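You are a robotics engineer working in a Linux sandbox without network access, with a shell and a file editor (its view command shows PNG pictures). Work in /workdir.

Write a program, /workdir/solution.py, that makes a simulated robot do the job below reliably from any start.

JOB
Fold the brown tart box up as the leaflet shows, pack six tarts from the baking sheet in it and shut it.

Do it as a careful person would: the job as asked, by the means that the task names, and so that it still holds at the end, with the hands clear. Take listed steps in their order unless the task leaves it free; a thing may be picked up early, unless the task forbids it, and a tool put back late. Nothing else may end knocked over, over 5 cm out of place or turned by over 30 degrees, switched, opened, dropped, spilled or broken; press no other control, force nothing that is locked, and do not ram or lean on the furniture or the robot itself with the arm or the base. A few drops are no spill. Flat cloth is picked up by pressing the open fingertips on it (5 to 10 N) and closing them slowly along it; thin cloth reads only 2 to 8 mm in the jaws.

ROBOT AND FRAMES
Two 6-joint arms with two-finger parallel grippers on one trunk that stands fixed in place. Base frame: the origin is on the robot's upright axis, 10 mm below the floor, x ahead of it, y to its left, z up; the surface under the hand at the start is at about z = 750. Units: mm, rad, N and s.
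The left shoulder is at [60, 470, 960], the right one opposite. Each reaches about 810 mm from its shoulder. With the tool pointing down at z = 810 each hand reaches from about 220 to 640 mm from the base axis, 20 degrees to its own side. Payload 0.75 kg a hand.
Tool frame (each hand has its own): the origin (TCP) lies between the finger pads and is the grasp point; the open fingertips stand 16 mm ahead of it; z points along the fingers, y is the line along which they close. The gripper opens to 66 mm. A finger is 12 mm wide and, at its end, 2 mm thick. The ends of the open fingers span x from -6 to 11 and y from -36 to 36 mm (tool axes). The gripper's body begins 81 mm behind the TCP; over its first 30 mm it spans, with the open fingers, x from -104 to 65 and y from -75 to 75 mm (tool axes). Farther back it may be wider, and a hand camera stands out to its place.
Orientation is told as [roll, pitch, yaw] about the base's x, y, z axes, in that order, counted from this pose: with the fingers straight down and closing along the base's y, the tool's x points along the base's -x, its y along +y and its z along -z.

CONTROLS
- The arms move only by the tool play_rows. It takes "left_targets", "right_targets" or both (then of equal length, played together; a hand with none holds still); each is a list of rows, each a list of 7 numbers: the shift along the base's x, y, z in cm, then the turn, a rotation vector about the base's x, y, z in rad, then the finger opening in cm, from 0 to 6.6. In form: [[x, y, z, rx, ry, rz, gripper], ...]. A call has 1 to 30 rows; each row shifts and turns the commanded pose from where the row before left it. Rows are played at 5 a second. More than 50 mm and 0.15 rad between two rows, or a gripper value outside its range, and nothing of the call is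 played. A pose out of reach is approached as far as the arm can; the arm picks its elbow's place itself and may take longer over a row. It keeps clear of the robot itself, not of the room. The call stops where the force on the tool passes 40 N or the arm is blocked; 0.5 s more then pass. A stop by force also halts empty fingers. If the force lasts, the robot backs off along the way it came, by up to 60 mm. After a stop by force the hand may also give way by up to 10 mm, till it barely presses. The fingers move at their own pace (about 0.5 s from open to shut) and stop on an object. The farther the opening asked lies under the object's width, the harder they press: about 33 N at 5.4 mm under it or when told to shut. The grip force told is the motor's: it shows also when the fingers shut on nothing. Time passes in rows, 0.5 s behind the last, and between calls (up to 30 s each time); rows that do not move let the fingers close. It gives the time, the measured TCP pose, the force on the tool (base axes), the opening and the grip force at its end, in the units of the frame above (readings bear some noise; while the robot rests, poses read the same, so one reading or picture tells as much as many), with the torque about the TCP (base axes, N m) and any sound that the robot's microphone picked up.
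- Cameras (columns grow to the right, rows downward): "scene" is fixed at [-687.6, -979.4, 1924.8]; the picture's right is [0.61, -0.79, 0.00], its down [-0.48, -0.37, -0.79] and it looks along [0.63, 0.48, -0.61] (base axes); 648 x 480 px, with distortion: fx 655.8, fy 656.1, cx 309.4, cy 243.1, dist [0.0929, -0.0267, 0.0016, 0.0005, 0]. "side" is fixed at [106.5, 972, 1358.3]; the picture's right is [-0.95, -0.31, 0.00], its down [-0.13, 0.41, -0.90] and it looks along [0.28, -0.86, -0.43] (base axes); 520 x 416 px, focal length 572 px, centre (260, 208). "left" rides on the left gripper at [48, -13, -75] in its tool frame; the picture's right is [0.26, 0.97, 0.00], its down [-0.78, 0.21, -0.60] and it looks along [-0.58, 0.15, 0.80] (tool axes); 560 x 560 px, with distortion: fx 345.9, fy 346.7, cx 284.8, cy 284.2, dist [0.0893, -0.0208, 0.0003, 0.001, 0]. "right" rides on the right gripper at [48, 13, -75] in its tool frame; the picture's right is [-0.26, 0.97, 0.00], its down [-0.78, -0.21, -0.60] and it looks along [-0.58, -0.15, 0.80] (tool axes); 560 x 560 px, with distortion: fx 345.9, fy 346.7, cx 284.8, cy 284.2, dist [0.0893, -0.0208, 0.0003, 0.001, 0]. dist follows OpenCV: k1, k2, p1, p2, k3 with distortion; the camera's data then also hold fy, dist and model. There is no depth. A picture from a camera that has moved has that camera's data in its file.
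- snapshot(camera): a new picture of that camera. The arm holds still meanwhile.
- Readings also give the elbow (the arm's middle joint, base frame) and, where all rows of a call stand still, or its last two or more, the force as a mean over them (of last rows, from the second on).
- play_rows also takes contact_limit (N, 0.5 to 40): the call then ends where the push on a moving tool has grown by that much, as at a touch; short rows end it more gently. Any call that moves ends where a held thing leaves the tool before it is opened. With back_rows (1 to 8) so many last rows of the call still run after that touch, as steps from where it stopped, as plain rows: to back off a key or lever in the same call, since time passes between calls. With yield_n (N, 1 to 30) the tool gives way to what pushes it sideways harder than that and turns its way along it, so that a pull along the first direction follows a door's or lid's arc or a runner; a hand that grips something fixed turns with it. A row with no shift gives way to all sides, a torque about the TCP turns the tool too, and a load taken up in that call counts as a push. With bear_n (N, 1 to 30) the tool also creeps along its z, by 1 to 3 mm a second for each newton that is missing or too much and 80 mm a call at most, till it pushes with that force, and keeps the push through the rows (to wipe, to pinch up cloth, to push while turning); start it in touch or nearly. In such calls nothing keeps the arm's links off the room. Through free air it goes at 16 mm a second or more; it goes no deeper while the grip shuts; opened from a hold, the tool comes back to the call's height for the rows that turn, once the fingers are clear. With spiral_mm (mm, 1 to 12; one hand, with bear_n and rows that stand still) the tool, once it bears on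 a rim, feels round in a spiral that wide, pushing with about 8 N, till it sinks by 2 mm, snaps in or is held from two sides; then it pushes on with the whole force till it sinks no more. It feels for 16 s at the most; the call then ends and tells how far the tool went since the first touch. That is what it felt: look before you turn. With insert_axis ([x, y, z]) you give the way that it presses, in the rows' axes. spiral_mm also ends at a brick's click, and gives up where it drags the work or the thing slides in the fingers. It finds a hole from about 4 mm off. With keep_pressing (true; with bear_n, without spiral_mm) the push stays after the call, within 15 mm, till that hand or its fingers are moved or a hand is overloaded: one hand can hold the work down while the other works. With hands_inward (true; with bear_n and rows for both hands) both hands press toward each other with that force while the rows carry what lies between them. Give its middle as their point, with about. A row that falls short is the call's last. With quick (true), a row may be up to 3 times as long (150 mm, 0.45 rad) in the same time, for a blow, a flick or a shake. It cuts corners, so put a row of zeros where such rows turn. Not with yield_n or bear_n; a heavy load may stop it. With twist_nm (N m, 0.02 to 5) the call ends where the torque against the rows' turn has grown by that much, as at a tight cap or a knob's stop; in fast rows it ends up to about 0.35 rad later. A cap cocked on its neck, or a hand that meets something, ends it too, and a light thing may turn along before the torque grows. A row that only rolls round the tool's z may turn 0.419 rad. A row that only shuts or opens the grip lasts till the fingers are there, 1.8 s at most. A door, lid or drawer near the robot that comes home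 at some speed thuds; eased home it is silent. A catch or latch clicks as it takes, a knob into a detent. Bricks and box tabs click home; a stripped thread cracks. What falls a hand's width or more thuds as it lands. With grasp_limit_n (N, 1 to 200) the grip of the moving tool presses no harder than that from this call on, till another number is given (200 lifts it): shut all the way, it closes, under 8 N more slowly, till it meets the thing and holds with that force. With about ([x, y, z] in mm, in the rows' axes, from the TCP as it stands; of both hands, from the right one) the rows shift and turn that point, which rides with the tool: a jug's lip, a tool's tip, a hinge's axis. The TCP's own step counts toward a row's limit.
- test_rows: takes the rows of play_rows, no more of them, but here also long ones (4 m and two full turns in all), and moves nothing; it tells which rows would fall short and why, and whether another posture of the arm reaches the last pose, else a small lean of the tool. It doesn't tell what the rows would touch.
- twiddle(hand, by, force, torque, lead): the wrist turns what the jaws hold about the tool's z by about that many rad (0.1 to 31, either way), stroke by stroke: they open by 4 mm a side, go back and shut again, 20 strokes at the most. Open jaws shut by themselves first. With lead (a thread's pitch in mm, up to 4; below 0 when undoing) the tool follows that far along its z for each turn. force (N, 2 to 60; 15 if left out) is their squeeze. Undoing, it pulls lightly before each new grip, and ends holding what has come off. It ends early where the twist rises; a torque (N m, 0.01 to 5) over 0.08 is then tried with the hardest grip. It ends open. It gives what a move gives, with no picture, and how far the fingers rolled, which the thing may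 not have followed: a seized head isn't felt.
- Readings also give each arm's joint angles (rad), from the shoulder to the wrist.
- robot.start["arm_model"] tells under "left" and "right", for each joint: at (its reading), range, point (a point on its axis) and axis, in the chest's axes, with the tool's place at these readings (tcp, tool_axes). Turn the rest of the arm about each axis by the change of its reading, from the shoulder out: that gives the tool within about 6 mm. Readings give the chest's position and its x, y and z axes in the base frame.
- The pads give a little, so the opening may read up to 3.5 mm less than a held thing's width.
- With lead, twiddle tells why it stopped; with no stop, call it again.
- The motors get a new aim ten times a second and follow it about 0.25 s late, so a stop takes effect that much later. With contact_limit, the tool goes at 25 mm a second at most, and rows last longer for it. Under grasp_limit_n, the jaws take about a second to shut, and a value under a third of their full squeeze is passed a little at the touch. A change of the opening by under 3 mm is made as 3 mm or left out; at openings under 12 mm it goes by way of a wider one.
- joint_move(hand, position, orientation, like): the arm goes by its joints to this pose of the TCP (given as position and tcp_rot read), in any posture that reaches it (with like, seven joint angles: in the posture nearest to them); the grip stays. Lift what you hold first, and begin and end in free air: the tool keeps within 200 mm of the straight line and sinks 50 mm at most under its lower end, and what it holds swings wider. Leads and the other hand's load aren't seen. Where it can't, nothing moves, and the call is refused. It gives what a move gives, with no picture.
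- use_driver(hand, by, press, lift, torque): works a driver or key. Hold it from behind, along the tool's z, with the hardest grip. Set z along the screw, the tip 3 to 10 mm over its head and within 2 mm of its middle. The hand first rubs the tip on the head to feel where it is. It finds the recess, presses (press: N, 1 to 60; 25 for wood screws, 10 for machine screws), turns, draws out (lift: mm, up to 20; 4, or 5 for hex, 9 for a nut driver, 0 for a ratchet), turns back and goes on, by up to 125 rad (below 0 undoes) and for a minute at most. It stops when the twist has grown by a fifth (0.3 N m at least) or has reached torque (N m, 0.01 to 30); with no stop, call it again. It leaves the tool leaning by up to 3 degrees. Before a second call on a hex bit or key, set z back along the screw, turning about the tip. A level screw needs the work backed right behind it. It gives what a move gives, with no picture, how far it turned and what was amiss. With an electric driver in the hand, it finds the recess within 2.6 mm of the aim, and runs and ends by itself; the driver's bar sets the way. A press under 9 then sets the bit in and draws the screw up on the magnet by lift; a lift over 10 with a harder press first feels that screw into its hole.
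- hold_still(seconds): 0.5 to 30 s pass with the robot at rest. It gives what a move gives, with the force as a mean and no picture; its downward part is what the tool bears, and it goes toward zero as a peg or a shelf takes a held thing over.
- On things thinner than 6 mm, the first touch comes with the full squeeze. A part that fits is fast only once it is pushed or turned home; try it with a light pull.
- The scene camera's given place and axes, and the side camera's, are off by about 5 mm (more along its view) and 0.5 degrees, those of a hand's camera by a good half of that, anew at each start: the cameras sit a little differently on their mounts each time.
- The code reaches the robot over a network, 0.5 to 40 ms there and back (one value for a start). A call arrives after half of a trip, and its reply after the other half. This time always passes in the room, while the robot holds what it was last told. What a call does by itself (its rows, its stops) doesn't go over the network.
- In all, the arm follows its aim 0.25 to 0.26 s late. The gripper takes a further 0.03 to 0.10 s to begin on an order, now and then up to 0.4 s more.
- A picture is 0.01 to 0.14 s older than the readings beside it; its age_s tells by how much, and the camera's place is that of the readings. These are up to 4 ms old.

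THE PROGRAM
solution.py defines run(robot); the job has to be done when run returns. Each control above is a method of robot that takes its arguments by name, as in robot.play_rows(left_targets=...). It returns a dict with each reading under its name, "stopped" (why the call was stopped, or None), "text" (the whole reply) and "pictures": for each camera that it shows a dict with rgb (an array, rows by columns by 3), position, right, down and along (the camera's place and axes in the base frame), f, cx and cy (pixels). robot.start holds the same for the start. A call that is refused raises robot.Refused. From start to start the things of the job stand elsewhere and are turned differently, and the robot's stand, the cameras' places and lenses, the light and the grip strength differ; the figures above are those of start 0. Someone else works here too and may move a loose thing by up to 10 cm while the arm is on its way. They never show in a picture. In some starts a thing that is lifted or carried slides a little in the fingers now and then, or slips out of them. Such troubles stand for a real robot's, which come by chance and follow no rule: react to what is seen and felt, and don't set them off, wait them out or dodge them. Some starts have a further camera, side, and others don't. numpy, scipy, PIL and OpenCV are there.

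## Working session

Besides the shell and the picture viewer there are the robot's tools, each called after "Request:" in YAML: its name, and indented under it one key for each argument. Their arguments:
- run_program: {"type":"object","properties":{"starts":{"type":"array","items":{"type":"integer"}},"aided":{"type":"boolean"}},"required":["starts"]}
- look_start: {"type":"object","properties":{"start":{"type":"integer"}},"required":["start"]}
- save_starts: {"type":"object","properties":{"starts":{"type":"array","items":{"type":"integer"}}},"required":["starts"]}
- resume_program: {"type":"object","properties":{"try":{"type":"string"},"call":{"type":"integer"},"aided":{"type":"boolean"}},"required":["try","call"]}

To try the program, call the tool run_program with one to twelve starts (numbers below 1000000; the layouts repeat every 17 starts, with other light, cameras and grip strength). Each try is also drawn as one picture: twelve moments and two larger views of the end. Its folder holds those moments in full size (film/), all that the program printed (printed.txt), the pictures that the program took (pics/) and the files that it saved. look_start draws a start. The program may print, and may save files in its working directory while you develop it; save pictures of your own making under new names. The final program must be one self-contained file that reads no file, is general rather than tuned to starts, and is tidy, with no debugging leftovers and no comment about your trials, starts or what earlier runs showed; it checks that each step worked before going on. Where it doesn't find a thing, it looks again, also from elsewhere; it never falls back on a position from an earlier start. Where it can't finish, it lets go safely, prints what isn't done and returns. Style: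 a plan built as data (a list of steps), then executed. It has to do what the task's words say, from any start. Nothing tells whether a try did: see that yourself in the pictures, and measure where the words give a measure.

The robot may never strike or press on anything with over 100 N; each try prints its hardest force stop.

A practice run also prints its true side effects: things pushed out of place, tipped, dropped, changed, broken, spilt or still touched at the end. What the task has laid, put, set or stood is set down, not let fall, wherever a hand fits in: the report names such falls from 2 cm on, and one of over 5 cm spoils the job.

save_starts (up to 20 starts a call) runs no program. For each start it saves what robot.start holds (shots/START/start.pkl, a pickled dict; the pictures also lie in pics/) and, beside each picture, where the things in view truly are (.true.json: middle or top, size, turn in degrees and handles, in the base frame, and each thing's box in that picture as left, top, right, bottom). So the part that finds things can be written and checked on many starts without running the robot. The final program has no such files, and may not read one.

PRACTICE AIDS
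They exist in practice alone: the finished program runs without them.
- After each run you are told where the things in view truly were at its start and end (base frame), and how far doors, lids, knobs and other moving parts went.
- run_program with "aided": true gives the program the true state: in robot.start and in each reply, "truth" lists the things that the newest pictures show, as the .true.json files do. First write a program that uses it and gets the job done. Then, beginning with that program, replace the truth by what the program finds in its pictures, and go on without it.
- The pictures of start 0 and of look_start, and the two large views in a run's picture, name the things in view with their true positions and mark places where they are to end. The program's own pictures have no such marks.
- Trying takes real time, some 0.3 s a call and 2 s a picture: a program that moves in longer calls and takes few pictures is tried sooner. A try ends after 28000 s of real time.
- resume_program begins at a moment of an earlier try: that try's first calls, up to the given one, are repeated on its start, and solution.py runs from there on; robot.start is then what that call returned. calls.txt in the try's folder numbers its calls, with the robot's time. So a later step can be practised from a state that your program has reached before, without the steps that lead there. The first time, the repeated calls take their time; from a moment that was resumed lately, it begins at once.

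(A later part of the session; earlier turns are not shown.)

```bash
cd /workdir; ls; ls dev; wc -l src/* dev/src/* 2>/dev/null; ls runs | tail -30
```

```text
dbg.txt
det.txt
dev
lst.py
pics
runs
shots
solution.py
src
start0
S.py
U.py
V.npy
att.py
ba.py
cal.py
cam.py
corr.py
det.sh
drags.py
dry.py
e1.py
e10.py
e11.py
e12.py
e13.py
e14.py
e15.py
e16.py
e17.py
e18.py
e19.py
e2.py
e20.py
e21.py
e3.py
e4.py
e5.py
e6.py
e7.py
e8.py
e9.py
ears.py
ed.py
ends.py
final.sh
final_090.py
fit0.py
fits12.pkl
fits13.pkl
fits5.pkl
fits7.pkl
fl.py
fs.py
g1.py
g2.py
getpic.py
half.json
head.txt
hinges.py
kfit.py
kfit2.py
kin.py
lagfit.py
last.sh
lastpics.py
lib.py
lib0.py
lib1.py
lib2.py
lint.py
looks.py
looks2.py
lp.py
mk.sh
mk2.sh
mkcal.py
mont.py
mosaic.npy
mosaic.py
p_arm.py
p_box.py
p_dev.py
p_fold.py
pick.py
plot.py
r1.py
r2.py
r3.py
r4.py
r5.py
r6.py
r7.py
r8.py
s.sh
sfit.py
sfit2.py
src_089
src_090
st.py
sum.py
t1.py
t10.py
t2.py
t28.py
t3.py
t30.py
t4.py
t5.py
t6.py
t7.py
t8.py
t9.py
tips.py
top.py
touch.py
tries.py
v.py
v8.py
x1.py
x10.py
x11.py
x12.py
x13.py
x14.py
x15.py
x16.py
x17.py
x18.py
x2.py
x3.py
x4.py
x5.py
x6.py
x7.py
x8.py
x9.py
y1.py
y1t.py
y2.py
   316 src/a_arm.py
   121 src/b_box.py
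   264 src/c_see.py
    68 src/d_room.py
   174 src/e_bench.py
   426 src/f_folds.py
   206 src/g_work.py
   239 src/h_tarts.py
    50 src/i_plan.py
    83 src/z_dev.py
  1947 total
091_start500012
091_start999999
093_start31
093_start500008
093_start57
093_start77
094_start121
094_start123
094_start124
094_start125
094_start126
094_start127
094_start129
094_start132
094_start144
094_start500006
094_start500008
094_start500012
095_start136
095_start137
095_start138
095_start139
095_start140
095_start143
095_start145
095_start147
095_start148
095_start150
095_start151
095_start152
```

```bash
cd /workdir; cat src/a_arm.py src/b_box.py
```

```text
import contextlib
import copy
import itertools
import re
from dataclasses import dataclass, field, replace

import cv2
import numpy as np
from scipy.optimize import least_squares
from scipy.spatial.distance import cdist
from scipy.spatial.transform import Rotation

X, Y, Z = np.eye(3)
DOWN = np.diag([-1.0, 1.0, -1.0])
HANDS = ("left", "right")


class Failed(Exception):
    """A step could not be done."""


class Stopped(Exception):
    """The robot ended a move early."""


class Unreachable(Exception):
    """No posture of the arm gives the pose."""


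def vec(*values):
    return np.array(values, float)


def cos(degrees):
    return np.cos(np.radians(degrees))


def sin(degrees):
    return np.sin(np.radians(degrees))


def heading(degrees):
    return vec(cos(degrees), sin(degrees), 0)


def spin(rotation_vector):
    return cv2.Rodrigues(np.asarray(rotation_vector, float))[0]


def turn(axis, degrees):
    return spin(np.radians(degrees) * axis)


def rotation_vector(matrix):
    return Rotation.from_matrix(matrix).as_rotvec()


def unit(vectors):
    return vectors / np.linalg.norm(vectors, axis=-1, keepdims=True)


def camera_axes(picture):
    return Rotation.from_matrix(np.c_[picture["right"], picture["down"], picture["along"]]).as_matrix()


def tool(yaw, tilt=0.0, toward=0.0):
    """Tool axes: the hand camera looks toward `yaw`; the fingers lean by `tilt` to point toward `toward`."""
    return turn(heading(toward - 90), tilt) @ turn(Z, yaw) @ DOWN


@dataclass
class Pose:
    """The point between the fingertips, the tool axes, the opening, and a force to bear with at `lever` along y."""
    p: np.ndarray
    R: np.ndarray
    gap: float
    force: np.ndarray = field(default_factory=lambda: np.zeros(3))
    lever: float = 0.0

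    def moved(self, way, **changes):
        return replace(self, p=self.p + way, **changes)

    def up(self, height, **changes):
        return self.moved(height * Z, force=np.zeros(3), **changes)

    def back(self, distance):
        return self.moved(-distance * self.R[:, 2])

    def fingertips(self):
        return self.p + np.outer((-0.5, 0.5), self.gap * self.R[:, 1])


# ---------------------------------------------------------------- the arms

UPPER_ARM, FOREARM, WRIST_TO_TCP, TCP_TO_TIPS = vec(59.55, 0, 300), 300.0, 199.8, 16.0
JOINT_RANGE = np.array([[-3.05, 3.05], [-1.81, 1.22], [0.04, 3.1], [-3.05, 3.05], [-1.83, 2.19], [-3.05, 3.05]])
JOINT_STIFFNESS = vec(65, 330, 300, 15, 55, 15)
JOINT_FRICTION = vec(3.5, 12, 7, 15, 6, 15) / 1000
USUAL_POSTURE = vec(0, 0, 1, 0, 1, 0)
ROBOT_FRONT, ROBOT_DECK = 174.0, 850.0


class Arm:
    """Kinematics of one arm, with its calibration and a model of its sag and friction."""

    def __init__(self, name):
        self.name = name
        self.side = 1.0 if name == "right" else -1.0
        self.shoulder = vec(60, -470 * self.side, 960)
        self.errors = np.zeros(15)
        self.offsets, self.shift = self.errors[:6], self.errors[6:9]
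        self.direction, self.travel, self.trim = np.zeros(6), np.zeros(6), 0.0
        self.lag = np.c_[np.zeros(6), vec(0, 0.003, 0.002, 0.04, 0.02, 0), -JOINT_FRICTION, np.zeros(6)]
        spreads = ((0, 0), (0.002, 0.001), (0.004, 0.002), (0.03, 0.01), (0.02, 0.005), (0, 0))
        self.lag_covariance = np.array([np.diag([0.006, sag, 0.004, load]) ** 2 for sag, load in spreads])

    def links(self, q):
        """Points on the six joint axes, the axes, the TCP and the tool axes."""
        waist = spin(self.side * q[0] * Z)
        upper = waist @ spin(q[1] * Y)
        fore = upper @ spin(q[2] * Y)
        rolled = fore @ spin(self.side * q[3] * Z)
        R = rolled @ spin(q[4] * Y) @ spin(self.side * q[5] * Z)
        elbow = self.shoulder + upper @ UPPER_ARM
        wrist = elbow + FOREARM * fore[:, 2]
        points = np.array([self.shoulder, self.shoulder, elbow, wrist, wrist, wrist])
        axes = np.array([self.side * Z, waist[:, 1], waist[:, 1], self.side * fore[:, 2], rolled[:, 1],
                         self.side * R[:, 2]])
        return points, axes, wrist + WRIST_TO_TCP * R[:, 2], R

    def joints(self, tcp, R, near):
        wrist = tcp - WRIST_TO_TCP * R[:, 2] - self.shoulder
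        upper, crank = np.linalg.norm(UPPER_ARM), np.arctan2(UPPER_ARM[0], UPPER_ARM[2])
        cosine = (wrist @ wrist - upper ** 2 - FOREARM ** 2) / (2 * upper * FOREARM)
        if abs(cosine) > 1:
            raise Unreachable
        bend, waist = np.arccos(cosine), np.arctan2(wrist[1], wrist[0])
        shoulder = (np.arctan2(np.hypot(wrist[0], wrist[1]), wrist[2]) - crank
                    - np.arctan2(FOREARM * np.sin(bend), upper + FOREARM * cosine))
        M = (spin(waist * Z) @ spin((shoulder + bend + crank) * Y)).T @ R
        options = []
        for flip in (1, -1):
            q = vec(self.side * waist, shoulder, bend + crank,
                    self.side * np.arctan2(flip * M[1, 2], flip * M[0, 2]), flip * np.arccos(np.clip(M[2, 2], -1, 1)),
                    self.side * np.arctan2(flip * M[2, 1], -flip * M[2, 0]))
            if (q > JOINT_RANGE[:, 0]).all() and (q < JOINT_RANGE[:, 1]).all():
                options.append(q)
        if not options:
            raise Unreachable
        return min(options, key=lambda q: np.abs(q - near) @ [1, 1, 1, 2, 1, 1])

    def solve(self, pose, near):
        """The joint readings at which the fingertips truly stand at the pose."""
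        return self.joints(pose.p - TCP_TO_TIPS * pose.R[:, 2] - self.shift, pose.R, near) - self.offsets

    def ease(self, q):
        """Roughly how many mm the hand may still move before it is out of reach or the wrist has to flip."""
        q = q + self.offsets
        stretch = np.linalg.norm(self.links(q)[0][3] - self.shoulder)
        return min(2 * (598 - stretch), stretch - 215, 200 * (abs(q[4]) - 0.2),
                   200 * (q - JOINT_RANGE[:, 0]).min() - 10, 200 * (JOINT_RANGE[:, 1] - q).min() - 10)

    def tips(self, q=None):
        _, _, tcp, R = self.links((self.q if q is None else q) + self.offsets)
        return Pose(tcp + self.shift + TCP_TO_TIPS * R[:, 2], R, self.gap)

    def camera(self, q, errors=None):
        """The hand camera's true place and axes, given the errors of the joints, the shoulder and the mount."""
        errors = self.errors if errors is None else errors
        _, _, tcp, R = self.links(q + errors[:6])
        return tcp + errors[6:9] + R @ (self.mount[0] + errors[9:12]), R @ spin(errors[12:]) @ self.mount[1]

    def find_mount(self, picture):
        _, _, tcp, R = self.links(self.q)
        self.mount = (picture["position"] - tcp) @ R, R.T @ camera_axes(picture)

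    def read(self, reply):
        q = np.array(reply[self.name + "_joint angles"])[[0, 1, 3, 4, 5, 6]]
        points, axes, tcp, _ = self.links(q)
        jacobian = np.cross(axes, tcp - points)[:3].T
        finer = np.linalg.lstsq(jacobian, reply[self.name + "_position"] - tcp, rcond=0.05)[0]
        self.q = q + np.r_[np.clip(finer, -0.001, 0.001), 0, 0, 0]
        self.gap = reply[self.name + "_finger_gap"]
        self.grip = reply[self.name + "_gripper_force"]
        self.force = np.array(reply[self.name + "_ft_force"])

    def lag_terms(self, q, direction):
        points, axes, _, R = self.links(q)
        shoulder, elbow, wrist = points[1:4]
        centres = np.array([0.3 * shoulder + 0.7 * elbow, 0.65 * elbow + 0.35 * wrist, 0.17 * elbow + 0.83 * wrist,
                            wrist + R @ vec(0, 0, 47), wrist + R @ vec(10, 0, 105)])
        carried = np.triu(np.ones((6, 5)), -1) * vec(0.79, 0.32, 0.41, 0.115, 0.59)
        arms = carried @ centres - carried.sum(1)[:, None] * points
        weight = 9.81e-3 * (arms[:, 0] * axes[:, 1] - arms[:, 1] * axes[:, 0])
        return np.c_[np.ones(6), weight, direction, direction * (np.abs(weight) - [0, 6, 3, 0, 0, 0])]

    def command(self, q, pose):
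        """The TCP pose to ask for, so that the soft joints come to q and bear with the pose's force."""
        step, self.planned = q - self.planned, q
        self.travel = np.where(step * self.direction >= 0, self.travel, 0) + np.abs(step)
        self.direction = np.clip(self.direction + step / 0.002, -1, 1)
        direction = self.direction.copy()
        if pose.force[2] < -3:
            direction[1] = 0.6 + 0.4 * direction[1]
        points, axes, tcp, R = self.links(q)
        torque = np.cross(axes, tcp + R @ vec(0, pose.lever, TCP_TO_TIPS) - points) @ pose.force * (1 + self.trim) / 1000
        self.asked = q - (self.lag_terms(q, direction) * self.lag).sum(1) + torque / JOINT_STIFFNESS
        return self.links(self.asked)[2:]

    def lose_track(self):
        """Reckon the commanded pose from the readings, as at the start or after a stop."""
        self.planned, self.goal, self.anchored, self.direction = self.q, self.tips(), False, np.zeros(6)
        self.aim = self.command(self.q, self.goal)

    def regulate(self):
        """Trim a firm press by what the motors tell, so that it is neither too slight nor near the force stop."""
        press = -self.goal.force[2]
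        change = min(max(press - self.force[2], 0), max(29, press + 6) - np.linalg.norm(self.force))
        self.trim = np.clip(self.trim + change / press, -0.5, 0.4) if press > 15 else 0.0

    def learn(self):
        """Refine sag and friction from where a move through free air has come to rest; wide misses count less."""
        for j, terms in enumerate(self.lag_terms(self.q, self.direction)):
            miss = self.q[j] - self.asked[j] - self.lag[j] @ terms
            if self.travel[j] > 0.03 and abs(miss) < 0.08:
                spread = self.lag_covariance[j] @ terms
                gain = spread / (terms @ spread + 0.002 ** 2 + (miss / 2) ** 2)
                self.lag[j] += gain * miss
                self.lag_covariance[j] -= np.outer(gain, spread)

    def line(self, start, goal, q, speed):
        """Joint postures and poses, one for each row, along the straight way from start to goal."""
        swing = rotation_vector(goal.R @ start.R.T)
        rows = int(max(np.linalg.norm(goal.p - start.p), 100 * np.linalg.norm(swing), abs(goal.gap - start.gap) / 2,
                       np.linalg.norm(goal.force - start.force)) / speed) + 1
        path = []
        for t in np.arange(1, rows + 1) / rows:
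            pose = Pose(start.p + t * (goal.p - start.p), spin(t * swing) @ start.R, start.gap + t * (goal.gap - start.gap),
                        start.force + t * (goal.force - start.force), start.lever + t * (goal.lever - start.lever))
            before, q = q, self.solve(pose, q)
            parts = int(np.abs(q - before).max() / 0.15) + 1
            path += [(before + (q - before) * (k + 1) / parts, pose) for k in range(parts)]
        return path


class Mover:
    """Plays paths on the robot and keeps track of what each arm was last told."""

    def __init__(self, robot):
        self.robot = robot
        self.arms, self.clicks = {name: Arm(name) for name in HANDS}, 0
        self.take(robot.start)
        for arm in self.arms.values():
            arm.lose_track()

    def take(self, reply):
        """Note the readings and the sounds; give the reason why the call was cut short, if it was."""
        self.reply = reply
        self.clicks += sum(line.count("click") for line in reply["text"].splitlines() if line.startswith("heard"))
        reason = reply.get("stopped") or ("the arm fell short" if "out of reach" in reply["text"] else "")
        for arm in self.arms.values():
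            arm.read(reply)
            if reason:
                arm.lose_track()
        return reason

    def wait(self, seconds):
        if reason := self.take(self.robot.hold_still(seconds=seconds)):
            raise Stopped(reason)

    def anchor(self, arm):
        """Make the commanded pose a known one, a little above where the hand is in free air."""
        tcp, R = arm.links(arm.q)[2:]
        with contextlib.suppress(self.robot.Refused):
            self.take(self.robot.joint_move(hand=arm.name, position=(tcp + 15 * Z).tolist(),
                                            orientation=Rotation.from_matrix(R @ DOWN).as_euler("xyz").tolist(),
                                            like=np.insert(arm.q, 2, 0).tolist()))
            arm.aim, arm.planned, arm.goal, arm.anchored = (tcp + 15 * Z, R), arm.q, arm.tips(), True

    def play(self, arm, path, holding=False, **options):
        """Play the path; unless something is being carried, go on where the robot merely misses a thing in the jaws."""
        rows, places = [], []
        for place, (q, pose) in enumerate(path):
            aim = arm.command(q, pose)
            shift, swing = aim[0] - arm.aim[0], rotation_vector(aim[1] @ arm.aim[1].T)
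            parts = int(max(np.linalg.norm(shift) / 48, np.linalg.norm(swing) / 0.145)) + 1
            rows += [np.r_[shift / 10 / parts, swing / parts, np.clip(pose.gap, 0, 66) / 10].tolist()] * parts
            places += [place] * parts
            arm.aim, arm.goal = aim, pose
        for first in range(0, len(rows), 30):
            if reason := self.take(self.robot.play_rows(**{arm.name + "_targets": rows[first:first + 30]}, **options)):
                if holding or "left the tool" not in reason:
                    raise Stopped(reason)
                row = re.search(r"in row (\d+)", self.reply["text"])
                done = min(first + (int(row.group(1)) if row else 30), len(rows))
                rest = path[places[done - 1]:]
                return self.play(arm, arm.line(arm.goal, rest[0][1], arm.q, 5) + rest[1:], **options)
        arm.regulate()

    def glide(self, arm, *poses, speed=6, **options):
        """Go through the poses in straight lines, by `speed` mm a row."""
        path, start = [(arm.planned, None)], arm.goal
        for pose in poses:
            path += arm.line(start, pose, path[-1][0], speed)
            start = pose
        self.play(arm, path[1:], **options)

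    def swing(self, arm, route, pose):
        """Go through free air along the postures of the route, the last of which gives the pose."""
        postures = route[:1]
        for q in route[1:]:
            way = np.linalg.norm(arm.tips(q).p - arm.tips(postures[-1]).p)
            postures += list(np.linspace(postures[-1], q, int(max(np.abs(q - postures[-1]).max() / 0.13, way / 35)) + 2))[1:]
        postures.insert(-1, 0.3 * postures[-2] + 0.7 * postures[-1])
        self.play(arm, [(q, pose) for q in postures[1:]])
        arm.learn()


# ---------------------------------------------------------------- the box

CARD = 3.0


@dataclass
class Panel:
    """A face of the flat blank: the face it hangs on, a point of that crease, the way out from it, its outline."""
    parent: str
    crease: tuple
    outward: float
    outline: list

    @property
    def length(self):
        return max((np.array(self.outline) - self.crease) @ heading(self.outward)[:2])


def mirrored(points):
    return [(-x, y) for x, y in reversed(points)]


def blank():
    """The faces in the box's frame: x toward the far side, y toward the front, origin under the floor's middle."""
    def both(half):
        return half + mirrored(half)

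    panels = {
        "floor": Panel("", (0, 0), 0, both([(106.4, -81.6), (106.4, 81.6)])),
        "front wall": Panel("floor", (0, 81.6), 90, both([(108, 81.6), (108, 132.7)])),
        "wall top": Panel("front wall", (0, 132.7), 90, both([(104.2, 132.7), (103.8, 139.4)])),
        "inner wall": Panel("wall top", (0, 139.4), 90, both([(103.8, 139.4), (101.1, 186.8)])),
        "back wall": Panel("floor", (0, -81.6), -90, both([(106.5, -132.6), (106.5, -81.6)])),
        "lid": Panel("back wall", (0, -132.6), -90, both([(102.2, -285.6), (102.2, -132.6)])),
        "flap": Panel("lid", (0, -285.6), -90, both([(85.6, -328), (97.3, -285.6)])),
    }
    for name, sign in (("far", 1), ("near", -1)):
        def place(points):
            return points if sign > 0 else mirrored(points)

        ear = [(109.5, 78.2), (155.6, 78.2), (155.6, 116.5), (145.8, 136.1), (109.5, 136.1)]
        wing = [(102.2, -278.8), (145, -262), (145, -186), (136, -168.3), (125.2, -152.3), (112.9, -141.4), (102.2, -138.4)]
        side = [(106.4, -78.2), (157.6, -78.2), (157.6, 78.2), (106.4, 78.2)]
        panels[name + " side"] = Panel("floor", (106.4 * sign, 20 - 20 * sign), 90 - 90 * sign, place(side))
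        panels[name + " front ear"] = Panel(name + " side", (106.4 * sign, 78.2), 90, place(ear))
        panels[name + " back ear"] = Panel(name + " side", (106.4 * sign, -78.2), -90,
                                           place([(x, -y) for x, y in reversed(ear)]))
        panels[name + " wing"] = Panel("lid", (102.2 * sign, -224), 90 - 90 * sign, place(wing))
    return panels


PANELS = blank()
SIDES, WINGS = ("far side", "near side"), ("far wing", "near wing")
EARS = ("far front ear", "near front ear", "far back ear", "near back ear")
LOCKED_TRAY = dict.fromkeys((*SIDES, *EARS[:2], "front wall", "wall top", "inner wall"), 90.0)
BEARING_POINTS = np.array([(x * side, y, 0) for x, y in ((100, 75), (100, -75), (30, -210)) for side in (-1, 1)])


@dataclass
class Box:
    """Where the box is, and how far each crease is folded, in degrees."""
    origin: np.ndarray
    yaw: float
    angles: dict = field(default_factory=lambda: dict.fromkeys(PANELS, 0.0))

    def folded(self, folds):
        return replace(self, angles={**self.angles, **folds})

    def bent(self, locked):
        """The creases that may stand at any angle; folding a side bends its ears a little."""
        return [name for name, panel in PANELS.items() if name not in locked
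                and (self.angles[name] > 5 or name in EARS and self.angles[panel.parent] > 60)]

    def place(self, pose):
        """The pose, given in the box's frame, in the base frame."""
        R = turn(Z, self.yaw)
        return replace(pose, p=self.origin + R @ pose.p, R=R @ pose.R, force=R @ pose.force)

    def local(self, point):
        return (point - self.origin) @ turn(Z, self.yaw)

    def frames(self):
        """For each face, the rotation and shift that take its flat coordinates to the base frame."""
        frames = {"floor": (turn(Z, self.yaw), self.origin)}
        for name, panel in PANELS.items():
            if panel.parent:
                R, t = frames[panel.parent]
                fold, pivot = turn(heading(panel.outward - 90), self.angles[name]), vec(*panel.crease, CARD / 2)
                frames[name] = (R @ fold, t + R @ (pivot - fold @ pivot))
        return frames

    def hinges(self, frames):
        """A point on each crease, and its axis."""
        hinges = [(frames[panel.parent], panel) for panel in PANELS.values() if panel.parent]
        return (np.array([t + R @ vec(*panel.crease, CARD / 2) for (R, t), panel in hinges]),
                np.array([R @ heading(panel.outward - 90) for (R, _), panel in hinges]))

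    def corners(self):
        return {name: t + np.array(PANELS[name].outline) @ R[:, :2].T for name, (R, t) in self.frames().items()}

    def cloud(self):
        """Points spread over the edges and the diagonals of all faces."""
        return np.concatenate([np.linspace(a, b, int(np.linalg.norm(b - a) / 35) + 1, endpoint=False)
                               for corners in self.corners().values() for a, b in itertools.combinations(corners, 2)]
                              + list(self.corners().values()))

    def card_behind(self, eye, points):
        """How far beyond each point the line of sight first meets card."""
        nearest = np.full(len(points), np.inf)
        for name, (R, t) in self.frames().items():
            start, way = (eye - t) @ R, (points - eye) @ R
            corners = np.array(PANELS[name].outline)
            normals = (np.roll(corners, -1, 0) - corners) @ [[0, -1], [1, 0]]
            for level in (0, CARD):
                share = (level - start[2]) / way[:, 2]
                inside = (normals @ (start[:2] + share[:, None] * way[:, :2]).T
                          <= (normals * corners).sum(1)[:, None]).all(0)
                nearest = np.where(inside & (share > 0), np.minimum(nearest, share), nearest)
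        return (nearest - 1) * np.linalg.norm(points - eye, axis=1)
```

```bash
cd /workdir; cat src/d_room.py src/e_bench.py src/g_work.py
```

```text
# ---------------------------------------------------------------- the room

CELL = 5.0
LEAFLET_HEIGHT, SHEET_HEIGHT = 290.0, 30.0


def signed_distance(region):
    outside, inside = (cv2.distanceTransform(part.astype(np.uint8), cv2.DIST_L2, 5) for part in (~region, region))
    return CELL * np.clip(outside - inside, -1000, 1000)


def opened(mask, size):
    return cv2.morphologyEx(mask.astype(np.uint8), cv2.MORPH_OPEN, cv2.getStructuringElement(cv2.MORPH_ELLIPSE, (size, size)))


class Room:
    """The table's level, and maps of the distance from the leaflet, the baking sheet and the table's edge."""

    def __init__(self, level):
        self.level, self.grid = level, table_grid(level, CELL)
        self.from_leaflet = 480 - self.grid[..., 0]
        self.from_sheet = np.full(self.grid.shape[:2], -100.0)
        self.from_edge = self.from_sheet.copy()

    def at(self, distances, points):
        cells = np.clip(np.round((points - self.grid[0, 0])[:, :2] / CELL), 0, np.array(distances.shape) - 1)
        return distances[tuple(cells.astype(int).T)]

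    def clearance(self, points, over_sheet=SHEET_HEIGHT):
        height = points[:, 2] - self.level
        return min(np.maximum(self.at(self.from_leaflet, points) + 0.25 * height, height - LEAFLET_HEIGHT).min(),
                   np.maximum(self.at(self.from_sheet, points), height - over_sheet).min())

    def covered(self, outlines):
        mask = np.zeros(self.grid.shape[:2], np.uint8)
        for corners in outlines:
            cv2.fillConvexPoly(mask, np.round((corners - self.grid[0, 0])[:, 1::-1] / CELL).astype(np.int32), 1)
        return mask > 0

    def bare(self, views, from_blank):
        """Where one of a camera's pictures shows the colour that the table has round the blank."""
        tints = []
        for view in views:
            red, green, _ = cv2.split(cv2.GaussianBlur(view.rgb, (0, 0), 1))
            seen, tint = view.sample(self.grid, (green - red) / (green + red + 40))
            tints.append(np.where(seen & (unit(view.eye - self.grid)[..., 2] > 0.4), tint, np.nan))
        tints = np.array(tints)
        card, table = np.nanmedian(tints[:, from_blank < -10]), np.nanmedian(tints[:, abs(from_blank - 20) < 10])
        return ((tints - card) / (table - card) > 0.72).any(0)

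    def chart(self, views, box):
        """Map the table, and what stands on it: the baking sheet is the small thing nearest to the box's front."""
        from_blank = signed_distance(self.covered(box.corners().values()))
        bare = np.any([self.bare([view for view in views if view.arm.name == name], from_blank) for name in HANDS], 0)
        _, parts = cv2.connectedComponents(opened(bare | (from_blank < 12), 5))
        free = parts == np.median(parts[from_blank < 0])
        table = self.covered([self.grid[free][cv2.convexHull(np.argwhere(free).astype(np.int32), returnPoints=False)[:, 0]]])
        count, things = cv2.connectedComponents(opened(table & ~free, 9))
        things = [(signed_distance(things == number) < 16) & table & ~free for number in range(1, count)]
        front = box.origin + 300 * heading(box.yaw + 90)
        small = [thing for thing in things if 20000 < thing.sum() * CELL ** 2 < 65000]
        if not small:
            raise Failed("the baking sheet is not to be seen")
        sheet = min(small, key=lambda thing: np.linalg.norm(self.grid[thing].mean(0) - front))
        self.from_sheet, self.from_edge = signed_distance(sheet), -signed_distance(table)
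        self.from_leaflet = signed_distance(np.any([thing for thing in things if thing.sum() * CELL ** 2 > 20000], 0) & ~sheet)


# ---------------------------------------------------------------- moving among things

def block(*spans):
    return np.array(list(itertools.product(*(np.linspace(a, b, int((b - a) / 40) + 2) for a, b in spans))))


HAND_BODY = np.r_[block((-30, 30), (-75, 75), (-151, -97)), block((-106, -40), (-22, 22), (-151, -104)),
                  block((40, 65), (-25, 25), (-111, -84)), block((-30, 30), (-32, 32), (-246, -190))]


def hand_points(pose):
    return pose.p + np.r_[HAND_BODY, finger(pose.gap, 1, step=36), finger(pose.gap, -1, step=36)] @ pose.R.T


def aimed(place, target, yaw):
    """An open hand at the place whose camera has the target in clear view."""
    way = unit(target - 50 * heading(yaw) - place)
    return Pose(place, tool(yaw, np.degrees(np.arccos(-way[2])), np.degrees(np.arctan2(way[1], way[0]))), 66)


class Bench(Mover):
    """The robot at its table: it knows the room and the box, and finds ways clear of them."""

    def __init__(self, robot):
        super().__init__(robot)
        self.left, self.right = self.arms["left"], self.arms["right"]
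        self.room, self.box, self.first_views = Room(745.0), None, {}
        for arm in self.arms.values():
            picture = self.robot.snapshot(camera=arm.name)["pictures"][arm.name]
            arm.find_mount(picture)
            self.first_views[arm.name] = View(picture, arm)
            self.anchor(arm)

    def other(self, arm):
        return self.left if arm is self.right else self.right

    def clearance(self, arm, q, gap, over_sheet=SHEET_HEIGHT):
        """How far the hand is from the things on the table and from the robot's own deck."""
        _, _, tcp, R = arm.links(q)
        as_read = hand_points(Pose(tcp + TCP_TO_TIPS * R[:, 2], R, gap))
        return min(self.room.clearance(hand_points(replace(arm.tips(q), gap=gap)), over_sheet),
                   np.maximum(as_read[:, 0] - ROBOT_FRONT, as_read[:, 2] - ROBOT_DECK).min(),
                   np.maximum(np.hypot(*(as_read - arm.shoulder).T[:2]) - 105, as_read[:, 2] - 1030).min())

    def free_air(self, arm, q):
        points = hand_points(arm.tips(q))
        gaps = [self.clearance(arm, q, arm.gap), points[:, 2].min() - self.room.level - 10,
                cdist(points, hand_points(self.other(arm).tips())).min() - 20]
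        if self.box:
            card = self.box.cloud()
            gaps.append(np.maximum(cdist(points[:, :2], card[:, :2]) - 20, points[:, 2:] - card[:, 2]).min())
        return min(gaps)

    def travel(self, arm, pose, near=USUAL_POSTURE):
        """Go to the pose by the joints, with the arm raised on the way as far as is needed."""
        if not arm.anchored:
            self.anchor(arm)
        start, goal = arm.planned, arm.solve(pose, near)
        wanted = min(25, self.free_air(arm, start), self.free_air(arm, goal)) - 3
        routes = []
        for lift in (0, 0.1, 0.2, 0.35, 0.5):
            raised = [np.clip(q - lift * vec(0, 1, 0.3, 0, 0, 0), *JOINT_RANGE.T) for q in (start, goal)] if lift else []
            route = [start, *raised, goal]
            room = min(self.free_air(arm, q) for a, b in zip(route, route[1:])
                       for q in np.linspace(a, b, int(np.abs(b - a) @ [12, 12, 10, 4, 4, 2]) + 2))
            routes.append((room, -lift, route))
            if room >= wanted:
                break
        self.swing(arm, max(routes)[2], pose)

    def park(self, arm):
        pose = Pose(vec(300, -400 * arm.side, self.room.level + 260), tool(20 * arm.side), 66)
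        if np.linalg.norm(arm.goal.p - pose.p) > 40:
            self.travel(arm, pose)

    def back_off(self):
        """Let go, and lift both hands clear of whatever they are at; where that fails, more toward the shoulder."""
        for homeward, arm in itertools.product((0, 10, 25, 50), (self.right, self.left)):
            here = arm.tips()
            if here.p[2] < self.room.level + 170:
                eased = here.up(4, gap=min(arm.gap + 8, 66))
                clear = eased.back(45).up(15, gap=max(eased.gap, 40)).moved(homeward * unit(arm.shoulder - here.p))
                arm.anchored = False
                with contextlib.suppress(Stopped, Unreachable):
                    self.glide(arm, eased, clear, clear.up(max(self.room.level + 190 - clear.p[2], 0)),
                               speed=10, grasp_limit_n=200)

    def picture(self, arm):
        self.take(self.robot.hold_still(seconds=0.5))
        return View(self.robot.snapshot(camera=arm.name)["pictures"][arm.name], arm)

    def views_from(self, arm, poses):
        for pose in poses:
            try:
                self.travel(arm, pose)
                yield self.picture(arm)
            except Stopped:
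                self.back_off()

    def foreseen(self, arm, pose):
        """The edges of the box that the camera would have in view from the pose."""
        view = copy.copy(self.first_views[arm.name])
        view.eye, view.axes = arm.camera(arm.solve(pose, USUAL_POSTURE))
        return view.edges(self.box, 1)

    def comfortable(self, arm, pose):
        try:
            q = arm.solve(pose, USUAL_POSTURE)
        except Unreachable:
            return False
        return arm.ease(q) > 10 and self.free_air(arm, q) > 20

    # ------------------------------------------------------------ the first look round

    def overviews(self, arm):
        places = {"right": ((230, -250, 0), (330, -520, 80), (240, -480, 0), (370, -90, -90), (260, -60, 10)),
                  "left": ((330, 420, -70), (250, 300, 0), (270, 100, 0), (400, 120, 50))}
        return [Pose(vec(x, y, self.room.level + 290), tool(yaw), 66) for x, y, yaw in places[arm.name]]

    def calibration_poses(self, arm, count):
        """Poses as unlike each other as can be, from which much of the blank's outline is seen."""
        options = []
        for x, y, height, yaw in itertools.product((250, 340, 430), range(-550, 351, 100), (130, 250), range(-135, 136, 45)):
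            place = vec(x, y, self.room.level + height)
            along = np.clip(0.6 * self.box.local(place)[1], -200, 90)
            pose = aimed(place, self.box.origin + along * heading(self.box.yaw + 90), yaw)
            if pose.R[2, 2] < -cos(48) and self.comfortable(arm, pose):
                q = arm.solve(pose, USUAL_POSTURE)
                if abs(q[3]) < 1.6 and abs(q[5]) < 2.2 and looseness(self.foreseen(arm, pose).slope).trace() < 2.5:
                    options.append((q * [3, 1.5, 1.5, 1.5, 1.5, 1], pose))
        chosen = options[:1]
        while len(chosen) < min(count, len(options)):
            chosen.append(max(options, key=lambda option: min(np.linalg.norm(option[0] - q) for q, _ in chosen)))
        return [pose for _, pose in sorted(chosen, key=lambda option: option[0][5])]

    def find_blank(self, views):
        """The best of the places at which the pictures may show the flat blank."""
        places = [(merit(place, [view]), place) for view in views
                  for place in likely_places(Box(vec(350, -200, self.room.level), 0), view) if sight_blank(view, place)]
        if not places:
            raise Failed("the flat box is not to be seen")
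        return max(places, key=lambda place: place[0])[1]

    def survey(self):
        """Look round, and once more if the pictures do not agree, as when a thing has been moved meanwhile."""
        with contextlib.suppress(Failed):
            return self.look_round()
        self.look_round()

    def look_round(self):
        """Find the blank, calibrate both arms on its outline, and map the table."""
        views, sightings, self.box = [], [], None
        for arm in (self.right, self.left):
            self.park(self.other(arm))
            first = list(self.views_from(arm, self.overviews(arm)))
            self.box = self.box or self.find_blank(first)
            for view in itertools.chain(first, self.views_from(arm, self.calibration_poses(arm, 9))):
                views.append(view)
                if sighting := sight_blank(view, self.box):
                    sightings.append(sighting)
                    self.box, _ = calibrate(self.arms, self.box, sightings)
        for reach in (12, 4):
            sightings = [sighting for view in views if (sighting := sight_blank(view, self.box, reach))]
            self.box, misfits = calibrate(self.arms, self.box, sightings)
        dbg('survey', self.box.origin, round(self.box.yaw, 1), [sum(s.view.arm is a for s in sightings) for a in (self.right, self.left)], np.sort(misfits)[-4:])  # DEV
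        if min(sum(each.view.arm is arm for each in sightings) for arm in self.arms.values()) < 6 or misfits.max() > 15:
            raise Failed("the pictures of the flat box do not agree")
        for view in views:
            view.eye, view.axes = view.arm.camera(view.q)
        room = Room(self.box.origin[2])
        room.chart(views, self.box)
        self.room = room


# ---------------------------------------------------------------- working on the box

ROOMY, TIGHT = 25.0, -4.0
MANNERS = ((0, 1), (0, 1), (0, 1.4), (2.5, 1.2), (-2.5, 1.2))


class Folder(Bench):
    """Keeps track of the box, puts it where the hands can work on it, and does the moves."""

    doubted, empty, locked, overloads = False, True, (), 0

    def vantage_points(self, arm, creases):
        """The two poses from which the camera tells most about the box's place and about these creases."""
        columns = [0, 1, 5] + [6 + CREASES.index(name) for name in creases]
        corners = self.box.corners()
        target = np.mean([corners[name].mean(0) for name in ("floor", *creases)], 0)
        options = []
        for x, y, yaw in itertools.product((-130, 0, 130), (-150, 0, 150), (-45, 0, 45, 90, 135)):
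            pose = aimed(vec(target[0] + x, target[1] + y, self.room.level + 230), target, yaw)
            if self.comfortable(arm, pose):
                edges = self.foreseen(arm, pose)
                slope = edges.slope[:, columns] * edges.trust[:, None]
                options.append((slope.T @ slope + 0.2 * np.eye(len(columns)), pose))
        pairs = sorted(itertools.combinations(options, 2), key=lambda pair: np.linalg.inv(pair[0][0] + pair[1][0]).diagonal()
                       @ np.r_[10, 10, 50, np.ones(len(creases))])
        return [pose for _, pose in pairs[0]] if pairs else self.overviews(arm)

    def look(self, outcome):
        """Measure where the box is and how it is folded; search the table for it if it is not where it was."""
        self.park(self.left)
        for needed in (0.76, 0.68, 0.58, 0.48):
            views = list(self.views_from(self.right, self.vantage_points(self.right, outcome)))
            box = measure_box(self.box, views, outcome, self.locked)
            good, total = agreement(box, views)
            self.report(box, views, outcome)  # DEV
            if good > max(needed * total, 40):
                self.box = box
                return
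            views += self.views_from(self.right, self.overviews(self.right)[:3])
            places = [measure_box(place, views, outcome, self.locked)
                      for view in views for place in likely_places(self.box, view, count=2)
                      if np.linalg.norm(place.origin - self.box.origin) < 250 and abs(place.yaw - self.box.yaw) < 110]
            found = max(places, key=lambda place: merit(place, views), default=self.box)
            self.box = replace(found, angles=self.box.angles) if merit(found, views) > 0 else self.box
        raise Failed("the box is not to be seen")

    def glance(self, arm, folds):
        """Whether the hand's camera still shows the box near where it is thought to be; take up the shift."""
        view, expected = self.picture(arm), self.box.folded(folds)
        box = fit_box(expected, [view], dict.fromkeys(expected.bent(self.locked), 3), 12, 2)
        for shift, swing in ((0, 0), (10, 0), (-10, 0), (8, 6), (-8, -6)):
            start = Box(expected.origin + shift * heading(expected.yaw + 90), expected.yaw + swing, expected.angles)
            other = fit_box(start, [view], dict.fromkeys(expected.bent(self.locked), 5), 30, 10)
            box = other if merit(other, [view]) > max(merit(box, [view]), 5) + 15 else box
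        good, total = agreement(box, [view], tolerance=2.5)
        dbg('  glance', self.box.local(box.origin)[:2], round(box.yaw - self.box.yaw, 1), f'{good:.0f}/{total:.0f}', self.off(box))  # DEV
        if good > max(0.5 * total, 30):
            self.box = replace(box, angles=self.box.angles)
        return good > 0.3 * total - 3

    def footing(self, box, outline):
        """How far the box may shift before it meets another thing or hangs over the table's edge."""
        R = turn(Z, box.yaw)
        points, bearing = box.origin + outline @ R.T, box.origin + BEARING_POINTS @ R.T
        return min(self.room.clearance(points) - 5, self.room.at(self.room.from_edge, bearing).min(),
                   box.origin[0] - ROBOT_FRONT - 70)

    def margin(self, moves, box, hopeless=-1000):
        """By how many mm the moves stay within the arms' easy reach and clear of the room, with the box there."""
        least, postures = ROOMY, {}
        for move in moves:
            arm = self.arms[move.hand]
            for pose in map(box.place, move.poses[:-1][::3] + move.poses[-1:]):
                before = postures[arm] if move.speed else USUAL_POSTURE
                try:
                    postures[arm] = q = arm.solve(pose, before)
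                except Unreachable:
                    return -1000
                least = min(least, arm.ease(q), self.clearance(arm, q, pose.gap))
                if move.speed and (q[4] * before[4] < 0 or np.abs(q - before).max() > 2.5):
                    return -1000
                if pose.force[2] < -10:
                    least = min(least, self.room.at(self.room.from_edge, pose.fingertips()).min() - 3,
                                (np.hypot(*(pose.p - arm.shoulder)[:2]) - 265) / 2)
                if least <= hopeless:
                    return least
        return least

    def way_to(self, place, spent):
        """The surest hold by which the box can be brought to the place, if possible not a spent one, and the moves."""
        angles, shift = self.box.angles, Box(self.box.local(place.origin), place.yaw - self.box.yaw)
        ways = {side: straighten(angles, side, shift) for side in SIDES if angles[side] > 65}
        if self.empty and not shift.yaw:
            tilts = (14, 0) if shift.origin @ heading(34) > 0 else (0,)
            rear = -55 if max(angles[name] for name in (*EARS, "back wall")) < 15 else 0
            ways.update({(x, y, tilt): drag(x, y, tilt, shift) for tilt in tilts for x, y in ((0, rear), (-60, 0), (60 - tilt, 0))})
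        rooms = {hold: room for hold, way in ways.items() if (room := self.margin(way, self.box)) > TIGHT}
        hold = max(rooms, key=lambda hold: (hold not in spent, min(rooms[hold], ROOMY if hold in SIDES else 5)), default=None)
        return hold, ways.get(hold)

    def better_place(self, moves, outline, present):
        """The best place for these moves that the box can be brought to, if that is better than where it is."""
        best, best_place = present + 3, self.box
        passable = min(self.footing(self.box, outline), 0) - 1
        xs, ys, yaws = range(240, 501, 20), range(-420, 61, 30), range(-30, 31, 10)
        for _ in range(2):
            yaws = [self.box.yaw, *yaws] if max(self.box.angles[name] for name in SIDES) > 65 else [self.box.yaw]
            places = [Box(vec(x, y, self.room.level), yaw) for x, y, yaw in itertools.product(xs, ys, yaws)]
            for cost, place in sorted(((self.bother(place), place) for place in places), key=lambda pair: pair[0]):
                score = self.footing(place, outline) - cost
                if score > best and (score := min(score, self.margin(moves, place, best + cost) - cost)) > best:
                    between = [Box(self.box.origin + t * (place.origin - self.box.origin),
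                                   self.box.yaw + t * (place.yaw - self.box.yaw)) for t in np.arange(0.1, 1, 0.2)]
                    if min(self.footing(box, outline) for box in between) > passable and self.way_to(place, ())[0]:
                        best, best_place = score, place
            xs, ys, yaws = vec(*best_place.origin[:2], best_place.yaw)[:, None] + np.outer((8, 12, 4), (-1, 0, 1))
        dbg('  place', round(present), '->', round(best), best_place.origin[:2], round(best_place.yaw), best_place is not self.box); self.aimed_at = best_place  # DEV
        return best_place

    def bother(self, place):
        return 0.1 * abs(place.yaw) + 0.01 * np.linalg.norm(place.origin - self.box.origin)

    def prepare(self, recipe, creases=()):
        """Bring the box where the recipe's moves can be done, and give these moves."""
        spent = []
        for wanted in (8, 2, 2, TIGHT, TIGHT, -np.inf):
            moves, outline = recipe(self.box.angles), Box(np.zeros(3), 0, self.box.angles).cloud()
            room = self.margin(moves, self.box)
            present = min(room, self.footing(self.box, outline))
            if present >= wanted or (place := self.better_place(moves, outline, present - self.bother(self.box))) is self.box:
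                break
            hold, way = self.way_to(place, spent)
            dbg('  by', hold)  # DEV
            if not self.perform(way):
                spent.append(hold)
            self.box = replace(place, angles=self.box.angles)
            self.look({name: self.box.angles[name] for name in creases})
        if room < TIGHT:
            raise Failed("there is no room for the hands")
        return moves

    def do(self, move, felt):
        """Do one move and note what the hand feels; after several force stops in a row it presses more lightly."""
        arm, gently = self.arms[move.hand], 0.88 ** np.clip(self.overloads - 1, 0, 2)
        poses = [self.box.place(pose.moved(felt.offset, force=gently * pose.force)) for pose in move.poses]
        if move.gap is not None:
            poses = [replace(arm.goal, gap=move.gap)] * 2
        if not move.speed:
            self.travel(arm, *poses)
        elif poses:
            self.glide(arm, *poses, speed=move.speed, grasp_limit_n=move.squeeze)
        felt.miss, felt.gap = self.box.local(arm.tips().p) - self.box.local(arm.goal.p), arm.gap
        felt.offset = felt.offset + move.heed * felt.miss
        felt.fingertips += (self.box.local(arm.tips().fingertips()) - felt.offset * Z,)
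        self.show(arm, move, felt)  # DEV
        if move.speed and np.linalg.norm(felt.miss) > 22 or felt.offset[2] > 8:
            raise Stopped("the hand is held up")
        if move.dwell:
            self.wait(move.dwell)
        if move.glance is not None and not self.glance(arm, move.glance) and not self.doubted:
            self.doubted = True
            raise Stopped("the box has moved")

    def perform(self, moves, aside=0.0):
        """Do the moves and tell if they went through; back off if the box has moved, or if a hand is stopped or held up."""
        self.clicks, called_for, felt = 0, {None: True}, {hand: Felt(aside * (X + Y)) for hand in HANDS}
        try:
            self.park(self.other(self.arms[moves[0].hand]))
            for move in moves:
                self.number = [m is move for m in moves].index(True)  # DEV
                if move.when not in called_for:
                    called_for[move.when] = move.when(replace(felt[move.hand], clicks=self.clicks))
                if called_for[move.when]:
                    self.do(move, felt[move.hand])
        except (Stopped, Unreachable) as why:
            self.overloads += "force" in str(why)
            dbg('  !! back off:', repr(why))  # DEV
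            self.back_off()
            return False
        self.doubted, self.overloads = False, 0
        return True

    def lock(self, folds):
        """Take these folds as fixed from now on."""
        self.box, self.locked = self.box.folded(folds), tuple(folds)

    def fold(self, recipe, outcome, counted, wanted, enough, tries, clicks):
        """Repeat the recipe till the counted creases together are folded as far as is wanted and have clicked,
        or at last are folded far enough. While they stay flat, each try is aimed and gripped a little differently."""
        def folded():
            return sum(self.box.angles[name] for name in counted)

        heard = 0
        if folded() >= wanted:
            self.look(outcome)
        for attempt in range(tries + 3):
            if folded() >= wanted and heard >= clicks or attempt >= tries and folded() >= enough:
                return
            aside, firmer = MANNERS[attempt % len(MANNERS) if folded() < FLAT else 0]
            self.perform([replace(move, squeeze=min(firmer * move.squeeze, 200)) for move in self.prepare(recipe, outcome)], aside)
            heard = self.clicks + heard * (folded() >= wanted)
            self.look(outcome)
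        if folded() < enough:
            raise Failed("the fold does not hold")
```

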